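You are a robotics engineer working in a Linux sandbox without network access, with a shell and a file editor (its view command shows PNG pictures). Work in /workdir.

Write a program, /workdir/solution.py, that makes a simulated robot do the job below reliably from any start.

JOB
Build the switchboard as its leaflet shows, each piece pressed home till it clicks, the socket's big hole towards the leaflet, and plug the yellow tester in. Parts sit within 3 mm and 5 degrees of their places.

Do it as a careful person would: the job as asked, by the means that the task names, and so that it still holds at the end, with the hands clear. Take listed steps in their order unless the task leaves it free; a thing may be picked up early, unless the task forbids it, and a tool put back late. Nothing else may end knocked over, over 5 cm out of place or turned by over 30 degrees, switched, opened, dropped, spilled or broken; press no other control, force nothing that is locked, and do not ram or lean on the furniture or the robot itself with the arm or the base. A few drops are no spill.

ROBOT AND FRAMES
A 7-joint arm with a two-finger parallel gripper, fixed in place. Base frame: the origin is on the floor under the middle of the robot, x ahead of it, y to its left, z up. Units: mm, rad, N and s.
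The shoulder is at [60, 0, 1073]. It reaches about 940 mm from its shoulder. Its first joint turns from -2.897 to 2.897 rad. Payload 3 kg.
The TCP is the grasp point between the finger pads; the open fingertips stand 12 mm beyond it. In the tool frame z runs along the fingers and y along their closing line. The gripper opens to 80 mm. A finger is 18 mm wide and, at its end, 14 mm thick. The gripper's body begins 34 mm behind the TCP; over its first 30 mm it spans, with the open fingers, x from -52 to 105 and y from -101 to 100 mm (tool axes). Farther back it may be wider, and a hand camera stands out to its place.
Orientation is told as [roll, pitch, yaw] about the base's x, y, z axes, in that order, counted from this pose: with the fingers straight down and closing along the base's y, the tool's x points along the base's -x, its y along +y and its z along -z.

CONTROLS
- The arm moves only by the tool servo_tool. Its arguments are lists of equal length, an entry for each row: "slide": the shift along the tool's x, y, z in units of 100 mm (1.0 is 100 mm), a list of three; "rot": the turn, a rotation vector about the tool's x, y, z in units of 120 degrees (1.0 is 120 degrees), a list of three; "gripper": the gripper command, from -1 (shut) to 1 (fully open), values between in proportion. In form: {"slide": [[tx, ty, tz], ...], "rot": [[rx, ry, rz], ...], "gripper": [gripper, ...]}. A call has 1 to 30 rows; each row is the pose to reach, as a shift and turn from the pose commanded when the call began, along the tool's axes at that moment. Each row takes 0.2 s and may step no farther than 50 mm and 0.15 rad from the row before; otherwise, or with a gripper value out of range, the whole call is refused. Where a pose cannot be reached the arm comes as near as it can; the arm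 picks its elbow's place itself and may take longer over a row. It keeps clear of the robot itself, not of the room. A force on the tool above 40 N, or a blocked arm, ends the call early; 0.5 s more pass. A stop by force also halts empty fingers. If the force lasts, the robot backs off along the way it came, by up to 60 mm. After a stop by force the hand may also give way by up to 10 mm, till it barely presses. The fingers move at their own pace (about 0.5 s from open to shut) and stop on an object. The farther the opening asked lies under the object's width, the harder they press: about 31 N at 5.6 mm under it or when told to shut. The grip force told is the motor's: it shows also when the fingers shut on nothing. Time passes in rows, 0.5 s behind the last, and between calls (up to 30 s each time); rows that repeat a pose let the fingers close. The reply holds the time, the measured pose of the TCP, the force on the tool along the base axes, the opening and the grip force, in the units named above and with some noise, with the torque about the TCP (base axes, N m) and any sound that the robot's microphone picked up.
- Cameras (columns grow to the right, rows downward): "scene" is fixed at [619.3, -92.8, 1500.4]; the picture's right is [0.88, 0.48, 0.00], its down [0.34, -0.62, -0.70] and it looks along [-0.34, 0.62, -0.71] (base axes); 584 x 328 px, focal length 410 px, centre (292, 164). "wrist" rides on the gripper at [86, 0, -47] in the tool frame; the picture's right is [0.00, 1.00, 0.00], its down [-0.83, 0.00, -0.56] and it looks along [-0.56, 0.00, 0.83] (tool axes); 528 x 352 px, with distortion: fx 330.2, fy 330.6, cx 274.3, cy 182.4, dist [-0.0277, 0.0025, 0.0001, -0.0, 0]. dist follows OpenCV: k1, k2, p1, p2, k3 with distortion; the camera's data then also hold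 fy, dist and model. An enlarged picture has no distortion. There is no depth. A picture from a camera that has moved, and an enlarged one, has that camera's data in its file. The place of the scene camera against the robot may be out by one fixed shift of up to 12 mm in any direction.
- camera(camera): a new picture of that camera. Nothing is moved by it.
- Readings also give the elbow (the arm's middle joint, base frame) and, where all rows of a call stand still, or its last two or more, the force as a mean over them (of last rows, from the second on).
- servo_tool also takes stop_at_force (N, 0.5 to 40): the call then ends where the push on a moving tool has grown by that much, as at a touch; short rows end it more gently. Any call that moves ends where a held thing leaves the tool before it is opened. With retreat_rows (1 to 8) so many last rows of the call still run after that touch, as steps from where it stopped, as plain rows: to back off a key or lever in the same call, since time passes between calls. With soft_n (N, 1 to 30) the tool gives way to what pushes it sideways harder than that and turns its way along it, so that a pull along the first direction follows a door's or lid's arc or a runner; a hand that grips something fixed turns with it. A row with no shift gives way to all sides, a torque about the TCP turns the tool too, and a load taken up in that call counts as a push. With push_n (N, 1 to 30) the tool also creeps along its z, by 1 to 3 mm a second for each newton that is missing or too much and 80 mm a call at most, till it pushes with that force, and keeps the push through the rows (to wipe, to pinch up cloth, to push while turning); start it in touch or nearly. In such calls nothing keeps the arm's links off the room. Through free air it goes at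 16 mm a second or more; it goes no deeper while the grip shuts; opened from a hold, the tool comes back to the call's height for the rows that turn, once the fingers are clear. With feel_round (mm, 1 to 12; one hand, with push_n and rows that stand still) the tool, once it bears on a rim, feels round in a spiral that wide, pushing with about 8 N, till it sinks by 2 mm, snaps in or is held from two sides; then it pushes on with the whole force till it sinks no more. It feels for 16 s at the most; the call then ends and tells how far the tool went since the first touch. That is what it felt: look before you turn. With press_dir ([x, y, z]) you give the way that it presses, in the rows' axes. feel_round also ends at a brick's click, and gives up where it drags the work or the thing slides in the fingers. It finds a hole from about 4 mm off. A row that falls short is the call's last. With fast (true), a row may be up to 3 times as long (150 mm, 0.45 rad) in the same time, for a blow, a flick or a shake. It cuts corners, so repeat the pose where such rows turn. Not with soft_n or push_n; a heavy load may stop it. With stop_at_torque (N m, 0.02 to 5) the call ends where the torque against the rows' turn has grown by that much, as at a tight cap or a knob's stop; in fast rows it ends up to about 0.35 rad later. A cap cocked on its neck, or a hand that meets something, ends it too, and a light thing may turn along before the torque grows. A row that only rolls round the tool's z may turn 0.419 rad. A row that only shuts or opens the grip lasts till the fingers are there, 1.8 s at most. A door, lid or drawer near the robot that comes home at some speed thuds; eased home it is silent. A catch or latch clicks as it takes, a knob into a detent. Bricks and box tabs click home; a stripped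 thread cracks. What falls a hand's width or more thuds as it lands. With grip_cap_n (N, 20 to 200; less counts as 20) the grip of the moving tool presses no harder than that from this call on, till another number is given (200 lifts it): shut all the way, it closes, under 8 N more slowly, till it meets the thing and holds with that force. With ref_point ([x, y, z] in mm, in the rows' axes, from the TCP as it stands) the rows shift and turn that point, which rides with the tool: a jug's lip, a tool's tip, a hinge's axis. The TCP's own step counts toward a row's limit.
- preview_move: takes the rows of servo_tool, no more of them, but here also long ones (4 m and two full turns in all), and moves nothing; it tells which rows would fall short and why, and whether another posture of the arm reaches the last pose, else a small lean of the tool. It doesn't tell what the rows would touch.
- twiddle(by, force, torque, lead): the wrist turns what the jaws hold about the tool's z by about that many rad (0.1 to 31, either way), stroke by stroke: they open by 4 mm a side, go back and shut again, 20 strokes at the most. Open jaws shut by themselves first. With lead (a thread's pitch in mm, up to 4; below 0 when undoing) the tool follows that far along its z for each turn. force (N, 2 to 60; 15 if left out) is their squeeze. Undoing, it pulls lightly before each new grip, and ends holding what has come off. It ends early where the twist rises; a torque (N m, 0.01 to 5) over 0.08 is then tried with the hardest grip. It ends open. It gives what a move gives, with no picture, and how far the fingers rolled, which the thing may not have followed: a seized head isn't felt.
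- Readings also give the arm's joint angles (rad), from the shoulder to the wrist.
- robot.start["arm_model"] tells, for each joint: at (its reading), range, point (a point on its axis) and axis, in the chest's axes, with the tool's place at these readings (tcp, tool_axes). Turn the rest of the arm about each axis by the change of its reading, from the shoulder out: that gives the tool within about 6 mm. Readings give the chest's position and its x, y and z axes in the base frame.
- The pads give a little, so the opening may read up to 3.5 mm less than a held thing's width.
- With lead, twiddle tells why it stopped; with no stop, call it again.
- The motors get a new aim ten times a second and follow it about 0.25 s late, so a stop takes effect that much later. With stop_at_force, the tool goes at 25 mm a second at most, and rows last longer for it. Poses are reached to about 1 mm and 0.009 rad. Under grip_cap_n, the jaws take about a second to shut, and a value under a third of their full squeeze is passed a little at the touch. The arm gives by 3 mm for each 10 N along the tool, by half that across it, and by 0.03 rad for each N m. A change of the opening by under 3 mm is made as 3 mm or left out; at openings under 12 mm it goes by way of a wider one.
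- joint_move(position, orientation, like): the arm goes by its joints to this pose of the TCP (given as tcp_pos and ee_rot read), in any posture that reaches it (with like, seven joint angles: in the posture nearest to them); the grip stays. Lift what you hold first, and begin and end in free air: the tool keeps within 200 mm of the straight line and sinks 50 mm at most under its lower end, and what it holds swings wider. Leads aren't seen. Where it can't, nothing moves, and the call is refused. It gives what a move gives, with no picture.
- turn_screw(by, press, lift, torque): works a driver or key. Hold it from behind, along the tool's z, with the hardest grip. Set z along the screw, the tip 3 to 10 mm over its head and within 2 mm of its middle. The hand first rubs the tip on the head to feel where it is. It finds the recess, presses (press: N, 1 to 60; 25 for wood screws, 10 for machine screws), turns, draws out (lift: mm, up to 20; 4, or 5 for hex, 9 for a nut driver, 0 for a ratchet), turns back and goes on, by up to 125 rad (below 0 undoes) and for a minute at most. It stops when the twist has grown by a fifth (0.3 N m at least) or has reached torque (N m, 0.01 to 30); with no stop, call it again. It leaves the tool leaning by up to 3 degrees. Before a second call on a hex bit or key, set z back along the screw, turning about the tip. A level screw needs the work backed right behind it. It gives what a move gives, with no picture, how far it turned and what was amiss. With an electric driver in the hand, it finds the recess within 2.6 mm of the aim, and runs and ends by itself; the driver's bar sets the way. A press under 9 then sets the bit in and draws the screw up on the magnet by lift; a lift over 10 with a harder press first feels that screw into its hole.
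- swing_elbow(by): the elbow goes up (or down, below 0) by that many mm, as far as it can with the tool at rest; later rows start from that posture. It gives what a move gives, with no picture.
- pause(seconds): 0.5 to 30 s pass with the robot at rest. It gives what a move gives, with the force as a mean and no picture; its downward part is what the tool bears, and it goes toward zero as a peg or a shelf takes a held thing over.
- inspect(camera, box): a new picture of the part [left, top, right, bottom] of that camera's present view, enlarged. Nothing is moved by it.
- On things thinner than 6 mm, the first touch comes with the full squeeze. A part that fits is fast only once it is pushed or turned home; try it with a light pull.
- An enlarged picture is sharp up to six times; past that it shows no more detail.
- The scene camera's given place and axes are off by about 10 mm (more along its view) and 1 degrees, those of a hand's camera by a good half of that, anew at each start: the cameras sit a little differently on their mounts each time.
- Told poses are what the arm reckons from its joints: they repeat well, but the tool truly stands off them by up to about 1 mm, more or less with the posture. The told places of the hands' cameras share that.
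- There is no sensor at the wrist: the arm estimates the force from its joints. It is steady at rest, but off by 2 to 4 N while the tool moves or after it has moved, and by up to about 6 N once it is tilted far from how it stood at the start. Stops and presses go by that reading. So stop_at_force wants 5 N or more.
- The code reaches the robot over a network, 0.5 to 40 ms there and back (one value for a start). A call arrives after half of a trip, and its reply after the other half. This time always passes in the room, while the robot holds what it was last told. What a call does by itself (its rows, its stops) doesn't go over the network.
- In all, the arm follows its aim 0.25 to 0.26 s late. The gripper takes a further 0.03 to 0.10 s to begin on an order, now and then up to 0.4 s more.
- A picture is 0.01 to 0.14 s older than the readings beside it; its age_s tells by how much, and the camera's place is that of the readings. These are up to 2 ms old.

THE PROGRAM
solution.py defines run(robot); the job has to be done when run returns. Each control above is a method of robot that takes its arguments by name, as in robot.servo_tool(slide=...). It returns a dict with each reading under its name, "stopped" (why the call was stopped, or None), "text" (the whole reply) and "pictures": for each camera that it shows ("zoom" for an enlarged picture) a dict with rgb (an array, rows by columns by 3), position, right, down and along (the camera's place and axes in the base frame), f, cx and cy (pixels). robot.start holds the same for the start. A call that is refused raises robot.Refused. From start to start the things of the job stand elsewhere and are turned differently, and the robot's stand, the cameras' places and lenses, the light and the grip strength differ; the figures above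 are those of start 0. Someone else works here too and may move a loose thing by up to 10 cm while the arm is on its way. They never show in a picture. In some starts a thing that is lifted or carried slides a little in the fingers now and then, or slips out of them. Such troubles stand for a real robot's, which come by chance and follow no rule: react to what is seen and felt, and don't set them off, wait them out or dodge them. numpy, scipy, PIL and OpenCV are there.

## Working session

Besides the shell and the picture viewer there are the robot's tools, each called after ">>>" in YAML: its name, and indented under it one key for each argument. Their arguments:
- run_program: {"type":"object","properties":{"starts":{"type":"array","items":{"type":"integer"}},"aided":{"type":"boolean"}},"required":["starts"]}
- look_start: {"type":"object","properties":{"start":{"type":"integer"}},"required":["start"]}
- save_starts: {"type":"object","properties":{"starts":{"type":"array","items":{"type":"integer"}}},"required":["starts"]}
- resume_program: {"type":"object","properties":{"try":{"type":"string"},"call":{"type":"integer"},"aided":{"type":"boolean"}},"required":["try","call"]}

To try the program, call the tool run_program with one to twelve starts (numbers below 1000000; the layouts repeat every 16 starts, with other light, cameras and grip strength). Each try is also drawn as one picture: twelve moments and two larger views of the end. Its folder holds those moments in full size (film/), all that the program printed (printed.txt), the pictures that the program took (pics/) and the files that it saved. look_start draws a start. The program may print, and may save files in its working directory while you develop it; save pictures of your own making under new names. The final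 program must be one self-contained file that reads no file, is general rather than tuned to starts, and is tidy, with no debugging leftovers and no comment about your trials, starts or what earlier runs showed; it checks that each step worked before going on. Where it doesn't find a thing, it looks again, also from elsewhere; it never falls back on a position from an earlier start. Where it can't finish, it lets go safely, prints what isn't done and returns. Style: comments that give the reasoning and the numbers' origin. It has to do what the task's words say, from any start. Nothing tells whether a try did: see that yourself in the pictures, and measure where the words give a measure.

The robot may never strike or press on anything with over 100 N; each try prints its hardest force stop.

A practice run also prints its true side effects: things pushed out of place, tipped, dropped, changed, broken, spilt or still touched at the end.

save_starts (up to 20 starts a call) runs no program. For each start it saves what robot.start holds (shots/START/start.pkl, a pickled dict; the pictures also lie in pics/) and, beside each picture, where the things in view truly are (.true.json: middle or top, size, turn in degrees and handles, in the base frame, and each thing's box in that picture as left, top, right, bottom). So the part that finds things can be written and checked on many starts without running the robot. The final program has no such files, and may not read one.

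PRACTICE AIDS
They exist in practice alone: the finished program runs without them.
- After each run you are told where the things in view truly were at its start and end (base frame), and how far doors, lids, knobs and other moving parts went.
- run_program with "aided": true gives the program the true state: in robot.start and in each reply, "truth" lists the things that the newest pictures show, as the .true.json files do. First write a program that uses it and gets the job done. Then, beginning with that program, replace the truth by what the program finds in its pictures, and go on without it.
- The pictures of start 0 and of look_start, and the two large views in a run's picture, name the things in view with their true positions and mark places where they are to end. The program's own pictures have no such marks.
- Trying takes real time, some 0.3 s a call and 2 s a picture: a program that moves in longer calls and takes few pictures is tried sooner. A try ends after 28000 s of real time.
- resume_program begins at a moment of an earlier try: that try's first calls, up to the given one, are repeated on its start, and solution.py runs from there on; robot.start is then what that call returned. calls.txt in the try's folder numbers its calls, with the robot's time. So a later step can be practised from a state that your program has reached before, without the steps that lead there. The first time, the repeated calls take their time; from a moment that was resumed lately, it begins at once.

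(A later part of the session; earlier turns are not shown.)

```bash
cd /workdir; cat src/j_look.py src/d2_find.py
```

```text
# ======================================================================
# Looking
# ======================================================================
class Surveyor:
    """Takes the pictures that build the scene and keep it up to date."""
    FIRST_RIM = 720 + BOX_HEIGHT        # a table of standard height; only the first guess
    # Target in the table's frame, distance, slant and its side, yaw of the hand (degrees from the
    # board's y). The box views differ enough in all three to tell the camera's mount.
    BOX_VIEWS = (((0, 0, BOX_HEIGHT), 240, 36, -80, -80), ((0, 0, BOX_HEIGHT), 220, 0, 0, 0),
                 ((0, 0, BOX_HEIGHT), 240, 36, 80, 80))
    TABLE_VIEWS = (((-110, 80, 0), 340, 12, 70, 90), ((-130, -220, 0), 390, 12, 20, 0),
                   ((190, -220, 0), 390, 12, -20, 0), ((200, 50, 0), 340, 12, -70, -90), ((0, 90, 0), 320, 0, 0, -130))

    def __init__(self, hand, pilot):
        self.hand, self.pilot, self.scene = hand, pilot, None
        self.ready = False      # whether the camera is calibrated and the walls are known

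    def picture(self, points=None, border=10.0):
        return self.scene.mask_floor(classify(self.hand.picture(points, border), self.scene.white))

    def _aim(self, target, distance, slant, side, yaw):
        table = self.scene.table
        direction = table @ turn('z', deg(side)) @ turn('x', deg(slant))
        self.pilot.aim(apply(table, target), distance, -direction[:3, 2], heading(table[:3, 1]) + deg(yaw))

    def _spot_box(self, attempt):
        """The box's rough pose. If the first pictures don't show it, the hand draws in from the
        walls, rises and looks round. True finds score 0.3 and more, false ones less than 0.25."""
        def search(pictures):
            views = [View(picture, Lens()) for picture in pictures]
            return [find_box(view, self.FIRST_RIM, view.on_level(view.centre, self.FIRST_RIM), 450) for view in views]

        hand, shoulder = self.hand, self.hand.arm.shoulder
        found = [] if attempt else search(hand.robot.start['pictures'].values())
        perch = pose(shoulder) @ turn('z', heading(hand.T[:3, 3] - shoulder)) @ shift(300, 0, 160)
        for yaw in deg([0, 45, -45]):
            if attempt or max(score for _, score in found) < 0.3:
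                self.pilot.go(pose(perch[:3, 3], hand.T[:3, :3]))
                self.pilot.go(perch @ turn('z', yaw) @ DOWN @ turn('y', deg(-12)))
                found += search(hand.robot.camera(camera=name)['pictures'][name] for name in ('scene', 'wrist'))
        T, score = max(found, key=lambda find: find[1])
        if score < 0.3 - 0.02 * attempt:
            raise Trouble('the box is not to be seen')
        return T

    def _touch_rim(self, board):
        """The height of the box's rim, felt with the shut fingers beside the peg at the socket's end."""
        hand, pilot = self.hand, self.pilot
        tool = pilot.either_way(board @ shift(107, -18, TIP) @ DOWN)
        hand.set_opening(0)
        pilot.travel(raised(tool, 60))
        hand.feel(raised(tool, 10), 5)
        hand.feel(raised(tool, -6), 1, 5)
        height = hand.T[2, 3] - TIP
        pilot.go(raised(tool, 60))
        hand.set_opening(80)
        return height

    def first_look(self, attempt=0):
        """Find the box, calibrate the hand camera on it, and map the table."""
        hand, pilot = self.hand, self.pilot
        hand.lens = Lens()
        self.scene = scene = Scene(self._spot_box(attempt))
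        pilot.terrain = scene.terrain()
        # The hand may start next to a wall, so it comes in front of the box before it turns.
        box = scene.board[:3, 3]
        pilot.go(pose(box - 220 * unit((box - hand.arm.shoulder) * [1, 1, 0]) + 230 * UP, hand.T[:3, :3]), step=40)
        self._aim((0, 0, BOX_HEIGHT), 300, 24, 0, 0)
        views = [hand.picture()]
        T, score = find_box(views[0], box[2], box, 250)
        if score > 0.3:
            scene.board = T
        for view in self.BOX_VIEWS:
            self._aim(*view)
            views.append(hand.picture(apply(scene.board, BOX.corners)))
        for view in self.TABLE_VIEWS:
            self._aim(*view)
            views.append(hand.picture())
        fit = calibrate(views, scene.board, hand.lens)
        if fit.support < 0.3:
            raise Trouble('the box does not look as expected')
        # The pictures can't tell a box that stands 2 mm higher from a camera that sits 2 mm lower.
        higher = self._touch_rim(fit.T) - fit.T[2, 3]
        if abs(higher) < 4.5:
            fit = Fit(BOX, raised(fit.T, higher), (20, 20, 0.02, 0.002, 0.002, 0.1), start=fit.T)
            fit_edges([fit], views, (1.5, 1.5, 0.8, 0.8), lens=hand.lens)
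        hand.lens.freeze()
        scene.board, scene.white = fit.T, box_white(views, fit.T)
        views = [classify(view, scene.white) for view in views]
        scene.find_walls(views)
        self.ready = True
        self._map([scene.mask_floor(view) for view in views])

    def survey(self, attempt=0):
        """Map the table anew; each further attempt looks from other sides."""
        self.pilot.terrain = self.scene.terrain()
        views = []
        for target, distance, slant, side, yaw in self.BOX_VIEWS[1:2] + self.TABLE_VIEWS:
            with contextlib.suppress(NoWay):
                self._aim(target, distance, slant + 12 * (attempt > 0), side + 130 * attempt, yaw)
            views.append(self.picture())
        self._map(views)

    def _map(self, views):
        scene = self.scene
        doubtful = scene.locate_all(views)
        scene.map_clutter(views)
        for part in doubtful:
            self.examine(part, views)
        scene.infer_block()
        scene.map_clutter(views)
        self.pilot.terrain = scene.terrain()

    def examine(self, part, earlier=()):
        """Find the part again close up, from three sides; its pose is None if it isn't there."""
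        scene, views, middle = self.scene, list(earlier), part.middle
        self.pilot.terrain = scene.terrain()
        around = middle + part.shape.radius * np.vstack([ring(0.8, 0, n=12), ring(0.5, -0.5, n=12)])
        around[:, 2] = np.maximum(around[:, 2], scene.table[2, 3] + 2)
        for side in ((-0.7, 0.1), (0.7, 0.1), (0, 0.3 if apply(inv(scene.board), middle)[1] < 0 else -0.3)):
            direction = unit(scene.board[:3, :2] @ side - UP)
            with contextlib.suppress(NoWay):
                self.pilot.aim(middle, 150 + part.shape.radius, direction, None, scene.things([part]), around)
            views.append(self.picture(around, 45))
        sighting = scene.locate(part, views, middle, anyhow=True)
        part.T, part.examined = sighting and sighting.T, True

    def recheck(self, part):
        self.examine(part)
        if part.T is None:
            raise Trouble(f'the {part.name} is not where it was')

    def confirm(self, part):
        """Refine the part's pose from where the hand is; tells whether it is about where it was thought."""
        view = self.picture(apply(part.T, part.shape.corners), 15)
        evidence, spread = self.scene.evidence([view], [part]), (4, 4, 1, 0.04, 0.04, 0.15)
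        sighting = max((Sighting(part.shape, part.T, evidence, spread, start=pose(offset) @ part.T)
                        for offset in [(0, 0, 0)] + ring(5, 0, n=6)), key=lambda s: s.support)
        if part.shape is SOCKET:
            sighting = rightly_spun(SOCKET, sighting, evidence, spread)
        # True fits have a support of 0.6 and more unless the light is poor, false ones up to 0.56.
        found = sighting.sound and sighting.support > (0.35 if part.examined else 0.58) and alike(sighting.T, part.T)
        if found:
            part.T = sighting.T
        return found


# ======================================================================
# Finding loose parts
# ======================================================================
def resting(shape, R):
    """The shape turned by R, its middle over the origin and its lowest corner at height 0."""
    T = R @ pose(-shape.middle)
    return raised(T, -apply(T, shape.corners)[:, 2].min())


def spun(R, step, period=360):
    return [turn('z', angle) @ R for angle in deg(np.arange(0, period, step))]


LYING = deg(86)         # a module lies on the edges of its plate and its foot
LEVEL, OVERTURNED = np.eye(4), turn('y', np.pi)
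MODULE_TURNS = (spun(LEVEL, 12, 180) + spun(turn('y', LYING), 12) + spun(turn('x', LYING), 15)
                + spun(OVERTURNED, 15, 180))
TURNS = {GRID: spun(LEVEL, 3), COVER: spun(LEVEL, 3, 180), PIN_BLOCK: spun(LEVEL, 10),
         SOCKET: spun(LEVEL, 10) + spun(OVERTURNED, 10, 90)
         + [R for spin in spun(LEVEL, 90) for R in spun(turn('y', LYING) @ spin, 15)]}
KEY_COLOURS = {GRID: ['dark'], COVER: ['brown'], TESTER: ['yellow'], PIN_BLOCK: ['wood'], SOCKET: ['white'],
               LAMP: ['green'], POWER: ['red'], BELL: ['blue'], SWITCH: ['white'], BREAKER: ['orange', 'dark']}


def seeds(shape, colours, evidence, plane, xs, ys):
    """Points of the plane's raster where the views agree on a patch of one of the colours."""
    cell = xs[1] - xs[0]
    for colour in colours:
        total, count = 0.0, 0.5
        for e in evidence:
            flat, valid = level_map(e.view, np.maximum(e.of(LABEL[colour]), 0), plane, xs, ys)
            total, count = total + flat * valid, count + valid
        patch = cv2.GaussianBlur((total / count).astype(np.float32), (0, 0), shape.radius / 3 / cell)
        size = int(shape.radius * 1.3 / cell) | 1
        i, j = np.nonzero((patch == cv2.dilate(patch, np.ones((size, size)))) & (patch > 0.005))
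        for k in np.argsort(-patch[i, j])[:4]:
            if patch[i[k], j[k]] > 0.35 * patch.max():
                yield apply(plane, (xs[j[k]], ys[i[k]], 0))


def resting_guesses(shape, evidence, spot, floor):
    """Slide the shape's pictures, one for each way it may lie on the floor, over the views round the spot."""
    cell, slack, half_height = (3.0, 40, shape.middle[2]) if shape in (GRID, COVER) else (2.0, 11, 14)
    n = int(shape.radius * 1.25 / cell)
    xs = np.arange(-n - slack, n + slack + 1) * cell
    plane = pose((*spot[:2], floor + half_height))
    grid = apply(plane, np.stack([*np.meshgrid(xs[::2], xs[::2]), np.zeros((len(xs[::2]),) * 2)], -1))
    used = sorted({LABEL[s.colour] for s in shape.solids} | {LABEL[colour] for _, colour in shape.marks})
    windows = []
    for e in evidence:
        if e.view.shows(plane[:3, 3], -shape.radius / 2):
            front = hidden(grid.reshape(-1, 3), e.view.eye, e.known).reshape(grid.shape[:2])
            flats = [level_map(e.view, e.of(k), plane, xs, xs) for k in used]
            shown = flats[0][1] & ~front.repeat(2, 0).repeat(2, 1)[:len(xs), :len(xs)]
            window = np.dstack([flat * shown for flat, _ in flats]).astype(np.float32)
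            windows.append((np.maximum(window, 0).sum(), e.view.eye - plane[:3, 3], window))
    found = []
    for R in TURNS.get(shape, MODULE_TURNS) if windows else ():
        T = raised(resting(shape, R), -half_height)
        score = 0.0
        for _, eye, window in sorted(windows, key=lambda w: -w[0])[:4]:
            def pixels(points):
                p = apply(T, points)
                return (eye + (p - eye) * eye[2] / (eye[2] - p[:, 2:]))[:, :2] / cell + n
            image = paint(np.full((2 * n + 1,) * 2, NOTHING, np.uint8), shape, apply(inv(T), eye), pixels)
            template = (image[..., None] == used) * Evidence.WEIGHT[used]
            score = score + cv2.matchTemplate(window, template, cv2.TM_CCORR)
        i, j = np.unravel_index(score.argmax(), score.shape)
        found.append((score[i, j], plane @ shift((j - slack) * cell, (i - slack) * cell) @ T))
    return found


def surface(shape, random, count=160):
    """Random points on the shape's outside, with their normals, labels and the areas they stand for."""
    rows = []
    for solid in shape.solids:
        hull = ConvexHull(solid.corners)
        for (a, b, c), plane in zip(solid.corners[hull.simplices], hull.equations):
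            area = np.linalg.norm(np.cross(b - a, c - a)) / 2
            rows += [(*(mix @ [a, b, c]), *plane[:3], LABEL[solid.colour], area / 12)
                     for mix in random.dirichlet((1, 1, 1), 12)]
    rows = np.array(rows)
    rows = rows[shape.distance(rows[:, :3] + 0.1 * rows[:, 3:6]) > 0]
    weights = rows[:, 7] * Evidence.WEIGHT[rows[:, 6].astype(int)]
    rows = rows[np.searchsorted(np.cumsum(weights), (np.arange(count) + 0.5) / count * weights.sum())]
    return rows[:, :3] - shape.middle, rows[:, 3:6], rows[:, 6].astype(int), weights.sum() / count


def tumbled_guesses(shape, evidence, spot, floor):
    """For a part that may lie anyhow and on anything: random poses round the spot, bred for
    the colours that they explain. Three separate herds guard against a false favourite."""
    random, herds, size, kept = np.random.default_rng(0), 3, 500, 50
    points, normals, own, area = surface(shape, random)
    near = sorted((e for e in evidence if e.view.shows(spot, -20)), key=lambda e: -e.view.scale(spot))[:4]
    # Where a known thing shows, the part may be behind it: that speaks neither for nor against.
    used, layer = np.unique(own, return_inverse=True)
    maps = [np.pad([np.where(e.taken, np.maximum(e.of(k), 0), e.of(k)) for k in used], ((0, 0), (1, 1), (1, 1)))
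            for e in near]
    R = Rotation.from_quat(random.normal(size=(herds * size, 4))).as_matrix()
    if shape in REST_HEIGHT:        # flat things land about level
        R = Rotation.from_euler('xyz', random.uniform(-1, 1, (herds * size, 3)) * (0.5, 0.3, np.pi)).as_matrix()
    p = spot + random.normal(size=(herds * size, 3)) * (15, 15, 12)
    for step in np.geomspace(8, 0.7, 14):
        world = p[:, None] + points @ R.transpose(0, 2, 1)
        sunk = np.maximum(floor - world[..., 2].min(1), 0)
        p[:, 2], world[..., 2] = p[:, 2] + sunk, world[..., 2] + sunk[:, None]
        score = np.zeros(len(p))
        for e, image in zip(near, maps):
            facing = np.maximum(np.einsum('pi,pij->pj', unit(e.view.eye - p), R) @ normals.T, 0)
            uv = np.clip(e.view.project(world) + 1.5, 0, e.view.size + 1).astype(int)
            score += (image[layer, uv[..., 1], uv[..., 0]] * facing).sum(1) * area
        best = np.argsort(-score.reshape(herds, size), axis=1)[:, :kept] + size * np.arange(herds)[:, None]
        found = [(score[k], pose(p[k], R[k]) @ pose(-shape.middle)) for k in best[:, 0]]
        parents = best.repeat(size // kept)
        noise = step * random.normal(size=(len(p), 6)) * (np.arange(len(p)) % (size // kept) > 0)[:, None]
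        p = p[parents] + noise[:, :3]
        R = R[parents] @ Rotation.from_rotvec(noise[:, 3:] / shape.arms).as_matrix()
    return found


class Sighting:
    """A pose fitted to the views' edges, and how well colours and edges bear it out."""
    SPREAD = (8, 8, 5, 0.15, 0.15, 0.2)

    def __init__(self, shape, guess, evidence, spread=SPREAD, reaches=(4, 2, 1), start=None):
        middle = apply(guess, shape.middle)
        evidence = [e for e in evidence if e.view.shows(middle, -shape.radius * e.view.scale(middle) / 2)]
        evidence = sorted(evidence, key=lambda e: -e.view.scale(middle))[:5]
        fit = Fit(shape, guess, spread, start=start)
        if evidence:
            fit_edges([fit], [e.view for e in evidence], reaches, evidence[0].known)
        self.T, self.support = fit.T, fit.support
        self.weight, self.area = np.sum([(0, 0)] + [e.weigh(shape, fit.T) for e in evidence], axis=0)
        self.share = self.weight / (self.area + 100)
        self.score = self.weight * self.support

    @property
    def sound(self):
        """Gloss and deep shade spoil the colours, so the better the edges fit, the less colour is asked for."""
        return any(self.share > share and self.support > support for share, support in ((0.3, 0.2), (0.2, 0.38), (-0.1, 0.55)))

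    @property
    def sure(self):
        return self.share > 0.4 and self.support > 0.35


def alike(A, B, within=8.0):
    distance, angle = apart(A, B)
    return distance < within and angle < 0.3


def find_part(shape, evidence, spots, floor, anyhow, last=None):
    """The best sighting of the shape near one of the spots or at its last pose, or None: resting
    flat on the floor or on its rest, and if asked also lying anyhow or across the box."""
    searches = [(resting_guesses, floor + REST_HEIGHT.get(shape, 0))]
    if anyhow:
        searches += [(tumbled_guesses, floor)] + [(resting_guesses, floor + BOX_HEIGHT + 3)] * (shape in REST_HEIGHT)
    tried = [] if last is None else [last]
    for search, level in searches:
        guesses = sorted((g for spot in spots for g in search(shape, evidence, spot, level)), key=lambda g: -g[0])
        best = []
        for score, T in guesses:
            if len(best) < 8 and score > 0.7 * guesses[0][0] and not any(alike(T, other) for other in best):
                best.append(T)
        if shape in REST_HEIGHT and search is resting_guesses:      # it may hang down at either end or side
            best += [raised(T @ turn(axis, angle), -dz) for T in best[:1] for dz in (0, 2)
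                     for axis, angle in (('x', 0), ('x', 0.07), ('x', -0.07), ('y', 0.04), ('y', -0.04))]
        tried += best
    best = max((Sighting(shape, T, evidence) for T in tried), key=lambda s: (s.sound, s.score), default=None)
    if best is None:
        return None
    # Parallel edges allow false fits a few mm from the true one; shaking the fit finds the way out.
    for noise in 3 * np.random.default_rng(0).normal(size=(30 * anyhow, 6)):
        if best.support < 0.6:
            shaken = best.T @ pose(shape.middle + noise[:3], rotmat(noise[3:] / shape.arms)) @ pose(-shape.middle)
            best = max(best, Sighting(shape, shaken, evidence), key=lambda s: s.score)
    return rightly_spun(shape, best, evidence)


def rightly_spun(shape, sighting, evidence, spread=Sighting.SPREAD):
    """Only small holes tell a keyed part's spins apart; where none shows, the spin stays as it is.
    The grid's bars also fit when it is taken to lie one window further along."""
    if shape not in (GRID, SOCKET, PIN_BLOCK):
        return sighting
    changes = ([shift(x) @ spin for x in (0, -PITCH, PITCH) for spin in spun(LEVEL, 180)] if shape is GRID
               else spun(LEVEL, 90))
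    rivals = [Sighting(shape, sighting.T @ change, evidence, spread, (2.5, 1.5, 1)) for change in changes]
    merit = [rival.support + 0.2 * rival.share for rival in rivals]
    return rivals[np.argmax(merit) if max(merit) > merit[0] + 0.002 else 0]


def find_tester(evidence, spots, floor):
    """The tester may lean on anything, so it is sought in space: first as a yellow ball, then
    its axis, then which end has the pins and how it is spun."""
    steps = np.arange(-42, 43, 3.0)
    block = np.stack(np.meshgrid(steps, steps, floor + np.arange(14, 100, 3.0)), -1).reshape(-1, 3)
    points = np.vstack([block + spot * [1, 1, 0] for spot in spots])
    votes = np.zeros(len(points))
    for e in evidence:
        shown = np.flatnonzero(e.view.shows(points))
        shown = shown[~hidden(points[shown], e.view.eye, e.known)]
        if len(shown):
            size = int(np.median(e.view.scale(points[shown])) * 1.8 * TESTER_RADIUS)
            u, v = e.view.project(points[shown]).round().astype(int).T
            votes[shown] += cv2.blur(e.of(LABEL['yellow']), (size, size))[v, u] + 0.2
    middle = pose(points[votes.argmax()])
    axes = [R for tilt in deg(np.arange(0, 91, 15)) for R in spun(turn('y', tilt), 15 / max(np.sin(tilt), 0.04))]
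    guesses = [middle @ R @ pose(-TESTER_BODY.middle) for R in axes]
    spread = (6, 6, 6, 0.3, 0.3, 0.3)
    bodies = sorted((Sighting(TESTER_BODY, T, evidence, spread, (4, 2)) for T in guesses), key=lambda s: -s.score)
    distinct = [body for k, body in enumerate(bodies[:25])
                if all(abs(body.T[:3, 2] @ other.T[:3, 2]) < np.cos(0.15) for other in bodies[:k])]
    tried = []
    for body, flip in itertools.product(distinct[:3], (LEVEL, shift(z=TESTER_TOP) @ OVERTURNED)):
        spins = [Sighting(TESTER, body.T @ flip @ spin, evidence, spread, (1.5,)) for spin in spun(LEVEL, 20)]
        tried += sorted(spins, key=lambda s: -s.score)[:2]
    found = [Sighting(TESTER, s.T, evidence, spread, (2.5, 1.5, 1)) for s in tried]
    return max((s for s in found if apply(s.T, TESTER.corners)[:, 2].min() > floor - 4), key=lambda s: s.score, default=None)
```

```bash
cd /workdir; cat src/f_scene.py src/g_hand.py src/h_pilot.py
```

```text
# ======================================================================
# What is where
# ======================================================================
class Part:
    """One loose thing: its shape, where it belongs on the board, and where it was last seen."""

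    def __init__(self, name, shape, seat=None):
        self.name, self.shape, self.seat = name, shape, seat
        self.T = None
        self.examined = False       # whether that pose comes from close-ups of several sides
        self.presses = 0            # how often the fingertips have pressed on it in its seat
        self.shoves = 0             # how often it has been pushed or drawn over the table
        self.mounted = False

    @property
    def middle(self):
        return apply(self.T, self.shape.middle)


def kit():
    """The parts in the leaflet's order; the slots run from the LIGHTS end, the socket takes two."""
    modules = [('first light switch', SWITCH), ('second light switch', SWITCH), ('bell button', BELL),
               ('circuit breaker', BREAKER), ('pilot lamp', LAMP), ('power switch', POWER)]
    foot = GRID_TOP - FLANGE[0]
    return ([Part('grid', GRID, np.eye(4))]
            + [Part(name, shape, shift((k - 3.5) * PITCH, 0, foot)) for k, (name, shape) in enumerate(modules)]
            + [Part('socket', SOCKET, shift(3 * PITCH, 0, foot)), Part('cover', COVER, np.eye(4)),
               Part('tester', TESTER, shift(3 * PITCH, 0, foot + FLANGE[1]))])


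class Scene:
    """The board, the parts, the walls and a map of all else that stands on the table."""
    LEAFLET_SLOPE = 265 / 193           # its height over its depth
    UNKNOWN = 60.0                      # the height allowed for what is no part of the kit

    def __init__(self, board):
        self.board = board
        self.parts = kit()
        self.block = Part('pin block', PIN_BLOCK)
        self.white = None
        self.rest = None                # the middle of the higher of the two rests
        self.setbacks = []              # tool poses at which a step failed
        # Till the table has been mapped, keep over the box and the way to it.
        self.wall, self.edge = -260.0, -300.0
        self.leaflet, self.skew = 140.0, 0.0        # its foot is the line y = leaflet + skew * x
        self.clutter = np.full((len(Terrain.YS), len(Terrain.XS)), 75, np.float32)

    @property
    def table(self):
        return raised(self.board, -BOX_HEIGHT)

    def things(self, without=()):
        """The (shape, pose) pairs of the box and of the parts whose places are known."""
        return [(BOX, self.board)] + [(part.shape, part.T) for part in self.parts + [self.block]
                                      if part.T is not None and part not in without]

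    def seats(self, part):
        """The poses that are right for the part; keyed ones have only one."""
        return [self.board @ part.seat @ spin for spin in spun(LEVEL, 360 if part.shape in (GRID, SOCKET, TESTER) else 180)]

    def built(self):
        """The box and all that is mounted on it, as one shape."""
        mounted = [(part.shape, inv(self.board) @ part.T) for part in self.parts if part.mounted]
        return Shape(BOX.solids + [solid.moved(T) for shape, T in mounted for solid in shape.solids],
                     [(apply(T, outline), colour) for shape, T in mounted for outline, colour in shape.marks])

    def past_leaflet(self):
        return Terrain.YS[:, None] - self.leaflet - self.skew * Terrain.XS

    def terrain(self, without=(), extra=()):
        past = self.past_leaflet()
        heights = np.where(past > -2, past * self.LEAFLET_SLOPE + 8, self.clutter)
        heights[(Terrain.XS < self.wall) | (past > 195)] = 2000
        return Terrain(self.table, heights.astype(np.float32), self.things(without) + list(extra))

    def evidence(self, views, without=()):
        return [Evidence(view, self.things(without)) for view in views]

    def mask_floor(self, view):
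        """What shows past the table's front edge is no evidence of anything on the table."""
        pixels = np.dstack(np.meshgrid(*map(np.arange, view.size)))
        view.covered |= apply(inv(self.table), view.on_level(pixels, self.table[2, 3]))[..., 1] < self.edge
        return view

    def _flat(self, view, image):
        flat, valid = level_map(view, np.float32(image), self.table, Terrain.XS, Terrain.YS)
        return flat, valid & (level_map(view, np.uint8(view.covered), self.table, Terrain.XS, Terrain.YS)[0] == 0)

    def find_walls(self, views):
        """The wall, the leaflet and the table's front edge are where no view shows table any more."""
        table = np.max([np.prod(self._flat(view, view.odds[LABEL['table']]), axis=0) for view in views], axis=0) > 0.6
        columns = table[(Terrain.YS > -300) & (Terrain.YS < 150)].mean(0) > 0.15
        rows = table[:, np.abs(Terrain.XS) < 120].mean(1) > 0.15
        self.wall = Terrain.XS[columns].min()
        self.edge = Terrain.YS[ndimage.binary_opening(rows, iterations=10)].min() - 10
        x, y = np.meshgrid(Terrain.XS, Terrain.YS)
        lane = (np.abs(x) < 150) & (y > 110) & (y < 250)
        x, y, table = x[lane], y[lane], table[lane]
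        lines = itertools.product(np.arange(130, 230, 1.0), np.arange(-0.12, 0.12, 0.01))
        self.leaflet, self.skew = max(lines, key=lambda line: (table == (y < line[0] + line[1] * x)).sum())

    def locate(self, part, views, near=None, anyhow=False):
        """Look for the part in the views, all over the table or only near a point. Lying anyhow,
        it may be on top of the board, and a module may show nothing but its dark body."""
        shape, evidence = part.shape, self.evidence(views, [part])
        xs, ys = np.arange(self.wall + 10, 460, 3.0), np.arange(self.edge, self.leaflet - 8, 3.0)
        if near is not None:
            x, y, _ = apply(inv(self.table), near)
            xs, ys = xs[np.abs(xs - np.clip(x, xs[0], xs[-1])) < 90], ys[np.abs(ys - np.clip(y, ys[0], ys[-1])) < 90]
        colours = dict.fromkeys(KEY_COLOURS[shape] + ['dark'] * (anyhow and shape in MODULES))
        spots = [] if near is None else [near]
        for height in (16, BOX_HEIGHT + 18) if anyhow else (16,):
            for spot in seeds(shape, colours, evidence, raised(self.table, height), xs, ys):
                on_board = (np.abs(apply(inv(self.table), spot)[:2]) < BOX.high[:2] + shape.radius / 2).all()
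                if (height < BOX_HEIGHT or on_board) and all(np.linalg.norm(spot - other) > 15 for other in spots):
                    spots.append(spot)
        if not spots:
            return None
        floor = self.table[2, 3]
        best = (find_tester(evidence, spots, floor) if shape is TESTER
                else find_part(shape, evidence, spots, floor, anyhow, part.T))
        return best if best and best.sound else None

    def locate_all(self, views):
        """Place all loose parts; gives those that want a closer look.

        Most are where they were last seen, or lie flat. Big and strongly coloured parts come
        first: what they explain can't be taken for another.
        """
        loose = sorted((part for part in self.parts + [self.block] if not part.mounted),
                       key=lambda part: list(KEY_COLOURS).index(part.shape))
        for part in loose:
            last, part.T, part.examined = part.T, None, False
            if last is not None and part.shape is not TESTER:       # that one looks the same when it has rolled
                evidence = self.evidence(views)
                sighting = rightly_spun(part.shape, Sighting(part.shape, last, evidence), evidence)
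                part.T = sighting.T if sighting.sure else None
        doubtful = []
        for part in loose:
            if part.T is None:
                sighting = self.locate(part, views)
                part.T = sighting and sighting.T
                if part is not self.block and (part.shape is TESTER or not (sighting and sighting.sure)):
                    doubtful.append(part)
        for part in doubtful:
            if part.shape is not TESTER or part.T is None:
                sighting = self.locate(part, views, anyhow=True)
                part.T = sighting and sighting.T
        if self.rest is None and self.parts[0].T is not None:
            self.rest = apply(inv(self.table), self.parts[0].middle)
        return [part for part in doubtful if part.T is not None]

    def infer_block(self):
        """A tester that stands straight is in its block, and hides most of it."""
        tester, block = self.parts[-1], self.block
        if (not tester.mounted and tester.T is not None and tester.T[2, 2] > np.cos(deg(6))
                and (block.T is None or apart(block.T, tester.T)[0] < 35)):
            block.T = tester.T @ shift(z=-PIN_BLOCK.high[2])

    def map_clutter(self, views):
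        """Heights for what is neither bare table nor a known thing."""
        votes, hidden_by_known = [], False
        for view in views:
            known = cv2.dilate(np.uint8(labels(view, self.things()) != NOTHING), np.ones((5, 5)))
            known, valid = self._flat(view, known)
            hidden_by_known |= valid & (known > 0)
            # Near the brown cover and base, the table takes on their glow and looks like wood.
            groups = [('table',), ('wood', 'orange', 'brown'), ('white',), tuple(MATERIALS)]
            votes.append([cv2.blur(self._flat(view, sum(view.odds[LABEL[name]] for name in group))[0], (3, 3))
                          * (valid & (known == 0)) for group in groups])
        table, wood, white, seen = np.max(votes, axis=0)
        # The tape across the table is white but flat.
        across = (Terrain.YS > -300) & (Terrain.YS < self.leaflet)
        tape = ndimage.binary_dilation((white[across] > 0.3).sum(0) > 0.5 * (seen[across] > 0.5).sum(0) + 30, iterations=3)
        bare = (table > 0.45) | ((seen < 0.5) & hidden_by_known) | (tape & (white + table > 0.4)) | (self.past_leaflet() > -4)
        low = ndimage.binary_opening(~bare, np.ones((4, 4)))
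        tall = ndimage.binary_opening(low & (table + wood < 0.6), np.ones((6, 6)))
        x, y = np.meshgrid(Terrain.XS, Terrain.YS)
        by_grid = np.hypot(x - self.rest[0], y - self.rest[1]) < 105 if self.rest is not None else True
        wooden = np.where(by_grid, REST_HEIGHT[GRID], REST_HEIGHT[COVER])
        self.clutter = np.where(tall, self.UNKNOWN, np.where(low, wooden, Terrain.BARE)).astype(np.float32)
# ======================================================================
# Driving the robot
# ======================================================================
class Trouble(Exception):
    """A step did not go as planned; the scene has to be looked at anew."""


class NoWay(Trouble):
    """The arm can't get to a pose; nothing has moved."""


class Hand:
    """The robot's controls in base-frame terms."""

    def __init__(self, robot):
        self.robot, self.reading = robot, robot.start
        self.arm, self.lens = Arm(robot.start), Lens()
        self.asked = 80.0               # the opening last asked for
        self.clicks = 0

    @property
    def T(self):
        return tool_pose(self.reading)

    @property
    def q(self):
        return np.array(self.reading['joint angles'], float)

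    @property
    def opening(self):
        return float(self.reading['grip_width'])

    @property
    def force(self):
        return np.array(self.reading['contact_force'], float)

    def _note(self, reply):
        self.reading = reply
        heard = reply['text'].partition('heard:')[2]
        self.clicks += 'snap' in heard or 'click' in heard
        return reply['stopped']

    def rows(self, poses, **options):
        """Run through poses given in the tool's present axes; tells why the call stopped, if it did."""
        return self._note(self.robot.servo_tool(
            slide=[(T[:3, 3] / 100).tolist() for T in poses],
            rot=[(rotvec(T) / deg(120)).tolist() for T in poses],
            gripper=[float(np.clip(self.asked / 40 - 1, -1, 1))] * len(poses), **options))

    def line(self, T, step=20.0, **options):
        """Go straight to a pose, in rows of `step` mm."""
        goal = inv(self.T) @ T
        distance, angle = apart(np.eye(4), goal)
        n = int(np.clip(np.ceil(max(distance / step, angle / 0.1)), 1, 30))
        return self.rows([between(np.eye(4), goal, (k + 1) / n) for k in range(n)], **options)

    def settle(self, T):
        """Take out what the arm falls short of a pose by."""
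        for _ in range(3):
            distance, angle = apart(self.T, T)
            if distance < 0.3 and angle < 0.003:
                break
            self.line(T)

    def feel(self, T, step=2.0, force=8.0):
        """Go slowly towards a pose till something is touched; tells by how much it fell short."""
        self.line(T, step, stop_at_force=force)
        return apart(self.T, T)[0]

    def press(self, force, **options):
        """Push straight down, giving way to the sides, then take the load off again."""
        down = (-UP @ self.T[:3, :3]).tolist()
        self.rows([np.eye(4)] * 8, push_n=force, press_dir=down, **options)
        deepest = self.T
        self.rows([pose(-0.25 * max(self.force[2], 0) * np.array(down))])     # the arm gives 0.3 mm a newton
        return deepest

    def jump(self, q):
        """Go by the joints to a posture near by, or straight to its pose if that is refused."""
        T = self.arm.frames(q)[-1]
        angles = Rotation.from_matrix((T @ DOWN)[:3, :3]).as_euler('xyz')
        try:
            return self._note(self.robot.joint_move(position=T[:3, 3].tolist(), orientation=angles.tolist(),
                                                    like=q.tolist()))
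        except self.robot.Refused:
            return self.line(T)

    def set_opening(self, opening):
        self.asked = float(np.clip(opening, 0, 80))
        return self.rows([np.eye(4)])

    def wait(self, seconds=0.5):
        return self._note(self.robot.pause(seconds=seconds))

    def picture(self, points=None, border=10.0):
        """A picture of the hand camera, enlarged to the points and `border` mm round them."""
        lens = self.robot.start['pictures']['wrist']
        size = np.array(lens['rgb'].shape[1::-1])
        low, high = np.zeros(2), size
        if points is not None:
            c = apply(inv(self.T @ CAMERA @ self.lens.offset), points)
            depth = np.maximum(c[:, 2:], 20.0)
            uv = c[:, :2] / depth * lens['f'] + [lens['cx'], lens['cy']]
            half = (uv.max(0) - uv.min(0)) / 2 + border * lens['f'] / depth.min()
            half = size / 2 * np.clip((half / size * 2).max(), 1 / 6, 1)
            middle = np.clip((uv.max(0) + uv.min(0)) / 2, half, size - half)
            low, high = middle - half, middle + half
        reply = self.robot.inspect(camera='wrist', box=[int(round(v)) for v in (*low, *high)])
        fingers = [(FINGER, self.T @ T) for T in finger_poses(self.opening)]
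        return View(reply['pictures']['zoom'], self.lens, fingers)



# ======================================================================
# Moving through the room
# ======================================================================
class Pilot:
    """Plans and drives the ways between poses, clear of `terrain`."""

    def __init__(self, hand):
        self.hand, self.arm = hand, hand.arm
        self.terrain = None
        self.load = np.zeros((0, 3))    # points of what is held, in tool axes

    def posture(self, T, terrain=None):
        """The least awkward posture that reaches the pose with the arm in the clear, or None."""
        postures = self.arm.postures(T)
        order = np.argsort(self.arm.strain(postures) + 0.03 * ((postures - self.hand.q) ** 2).sum(1))
        for q in postures[order[:60:5]]:
            if (terrain or self.terrain).clears_balls(self.arm.balls(q)):
                return q
        return None

    def either_way(self, T):
        """T, or T with the fingers exchanged: whichever is in reach and nearer."""
        return min((T, T @ turn('z', np.pi)), key=lambda T: (self.posture(T) is None, apart(T, self.hand.T)[1]))

    def _leg(self, start, end):
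        """Postures on the way between two: the wrist turns as its joints do, the TCP goes straight."""
        n = int(np.ceil(np.abs(end - start).max() / 0.7 + 1e-6))
        first, last = (self.arm.frames(q)[-1][:3, 3] for q in (start, end))
        way = []
        for t in np.arange(1, n) / n:
            q = start + t * (end - start)
            others = self.arm.postures(pose(first + t * (last - first), self.arm.frames(q)[-1][:3, :3]))
            gaps = np.linalg.norm(others - q, axis=1)
            way.append(others[gaps.argmin()] if len(others) and gaps.min() < 0.7 else q)
        return way + [end]

    def _clear(self, way, points, margin):
        for start, end in zip(way, way[1:]):
            for t in np.linspace(0, 1, int(np.abs(end - start).max() / 0.03) + 2):
                q = start + t * (end - start)
                T = self.arm.frames(q)[-1]
                if (self.terrain.room(points, T) < margin or self.terrain.lowest(points, T) < 15
                        or not self.terrain.clears_balls(self.arm.balls(q), 0)):
                    return False
        return True

    def travel(self, goal):
        """Go to a pose in free air, as low as is safe: straight, else over the top, else by way
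        of the open space in front of the box."""
        here = self.hand.T
        hub = apply(self.terrain.table, (0, -170, 0))
        # No height helps next to a wall: there the way need only be as free as its ends.
        points = np.vstack([hand_points(self.hand.opening), self.load])
        margin = np.clip(min(self.terrain.room(points, raised(T, 220)) for T in (here, goal)) - 3, 1.5, 12)
        for by_hub, lift in sorted(itertools.product((False, True), (0, 20, 40, 70, 110, 160, 220)),
                                   key=lambda option: option[1] + 100 * option[0]):
            level = min(here[2, 3], goal[2, 3]) + lift
            first, last = (raised(T, max(level - T[2, 3], 0)) for T in (here, goal))
            corners = [first, last]
            if by_hub:
                hub[2] = max(first[2, 3], last[2, 3])
                corners[1:1] = [pose(hub, first[:3, :3]), pose(hub, last[:3, :3])]
            stops = [self.posture(T) for T in corners]
            if first[2, 3] == here[2, 3]:
                stops[0] = self.hand.q
            if any(q is None for q in stops):
                continue
            way = stops[:1] + [q for a, b in zip(stops, stops[1:]) for q in self._leg(a, b)]
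            if self._clear(way, points, margin):
                break
        else:
            raise NoWay('there is no free way for the arm')
        if first[2, 3] > here[2, 3]:
            self.go(first)
        for q in self._leg(self.hand.q, way[1]) + way[2:]:
            if self.hand.jump(q):
                raise Trouble('a move was stopped: ' + str(self.hand.reading['stopped']))
        if last[2, 3] > goal[2, 3]:
            self.go(goal)

    def go(self, T, **options):
        """A straight move that nothing should stop."""
        stopped = self.hand.line(T, **options)
        if stopped:
            raise Trouble('a move was stopped: ' + str(stopped))

    def aim(self, target, distance, direction=None, yaw=None, occluders=(), spots=()):
        """Bring the camera `distance` mm from the target, looking about along `direction` and with
        the hand about at `yaw`, if given, and with the spots not hidden by the occluders."""
        options = []
        slants = [(0, 0)] + list(itertools.product((12, 24, 36, 48), range(0, 360, 30)))
        for slant, side in deg(slants):
            along = np.array([np.sin(slant) * np.cos(side), np.sin(slant) * np.sin(side), -np.cos(slant)])
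            eye = target - distance * along
            cost = 3 * angle_between(along, direction) if direction is not None else 3 * abs(slant - deg(24))
            if len(spots):
                cost += 6 * hidden(spots, eye, occluders).mean()
            for angle in deg(np.arange(0, 360, 20)):
                right = unit(np.cross((np.cos(angle), np.sin(angle), 0), along))
                T = pose(eye, np.column_stack([right, np.cross(along, right), along])) @ inv(CAMERA)
                turned = abs(wrap(angle - (heading(-self.hand.T[:3, 0]) if yaw is None else yaw)))
                options.append((cost + (0.3 if yaw is None else 1) * turned + 0.8 * angle_between(T[:3, 2], -UP), T))
        points, best, best_cost = hand_points(self.hand.opening), None, np.inf
        for cost, T in sorted(options, key=lambda option: option[0]):
            if cost >= best_cost:
                break
            if self.terrain.room(points, T) >= 18 and self.terrain.lowest(points, T) > 25:
                q = self.posture(T)
                if q is not None and cost + 0.5 * self.arm.strain(q) < best_cost:
                    best, best_cost = T, cost + 0.5 * self.arm.strain(q)
        if best is None:
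            raise NoWay('there is no place to look from')
        self.travel(best)
```

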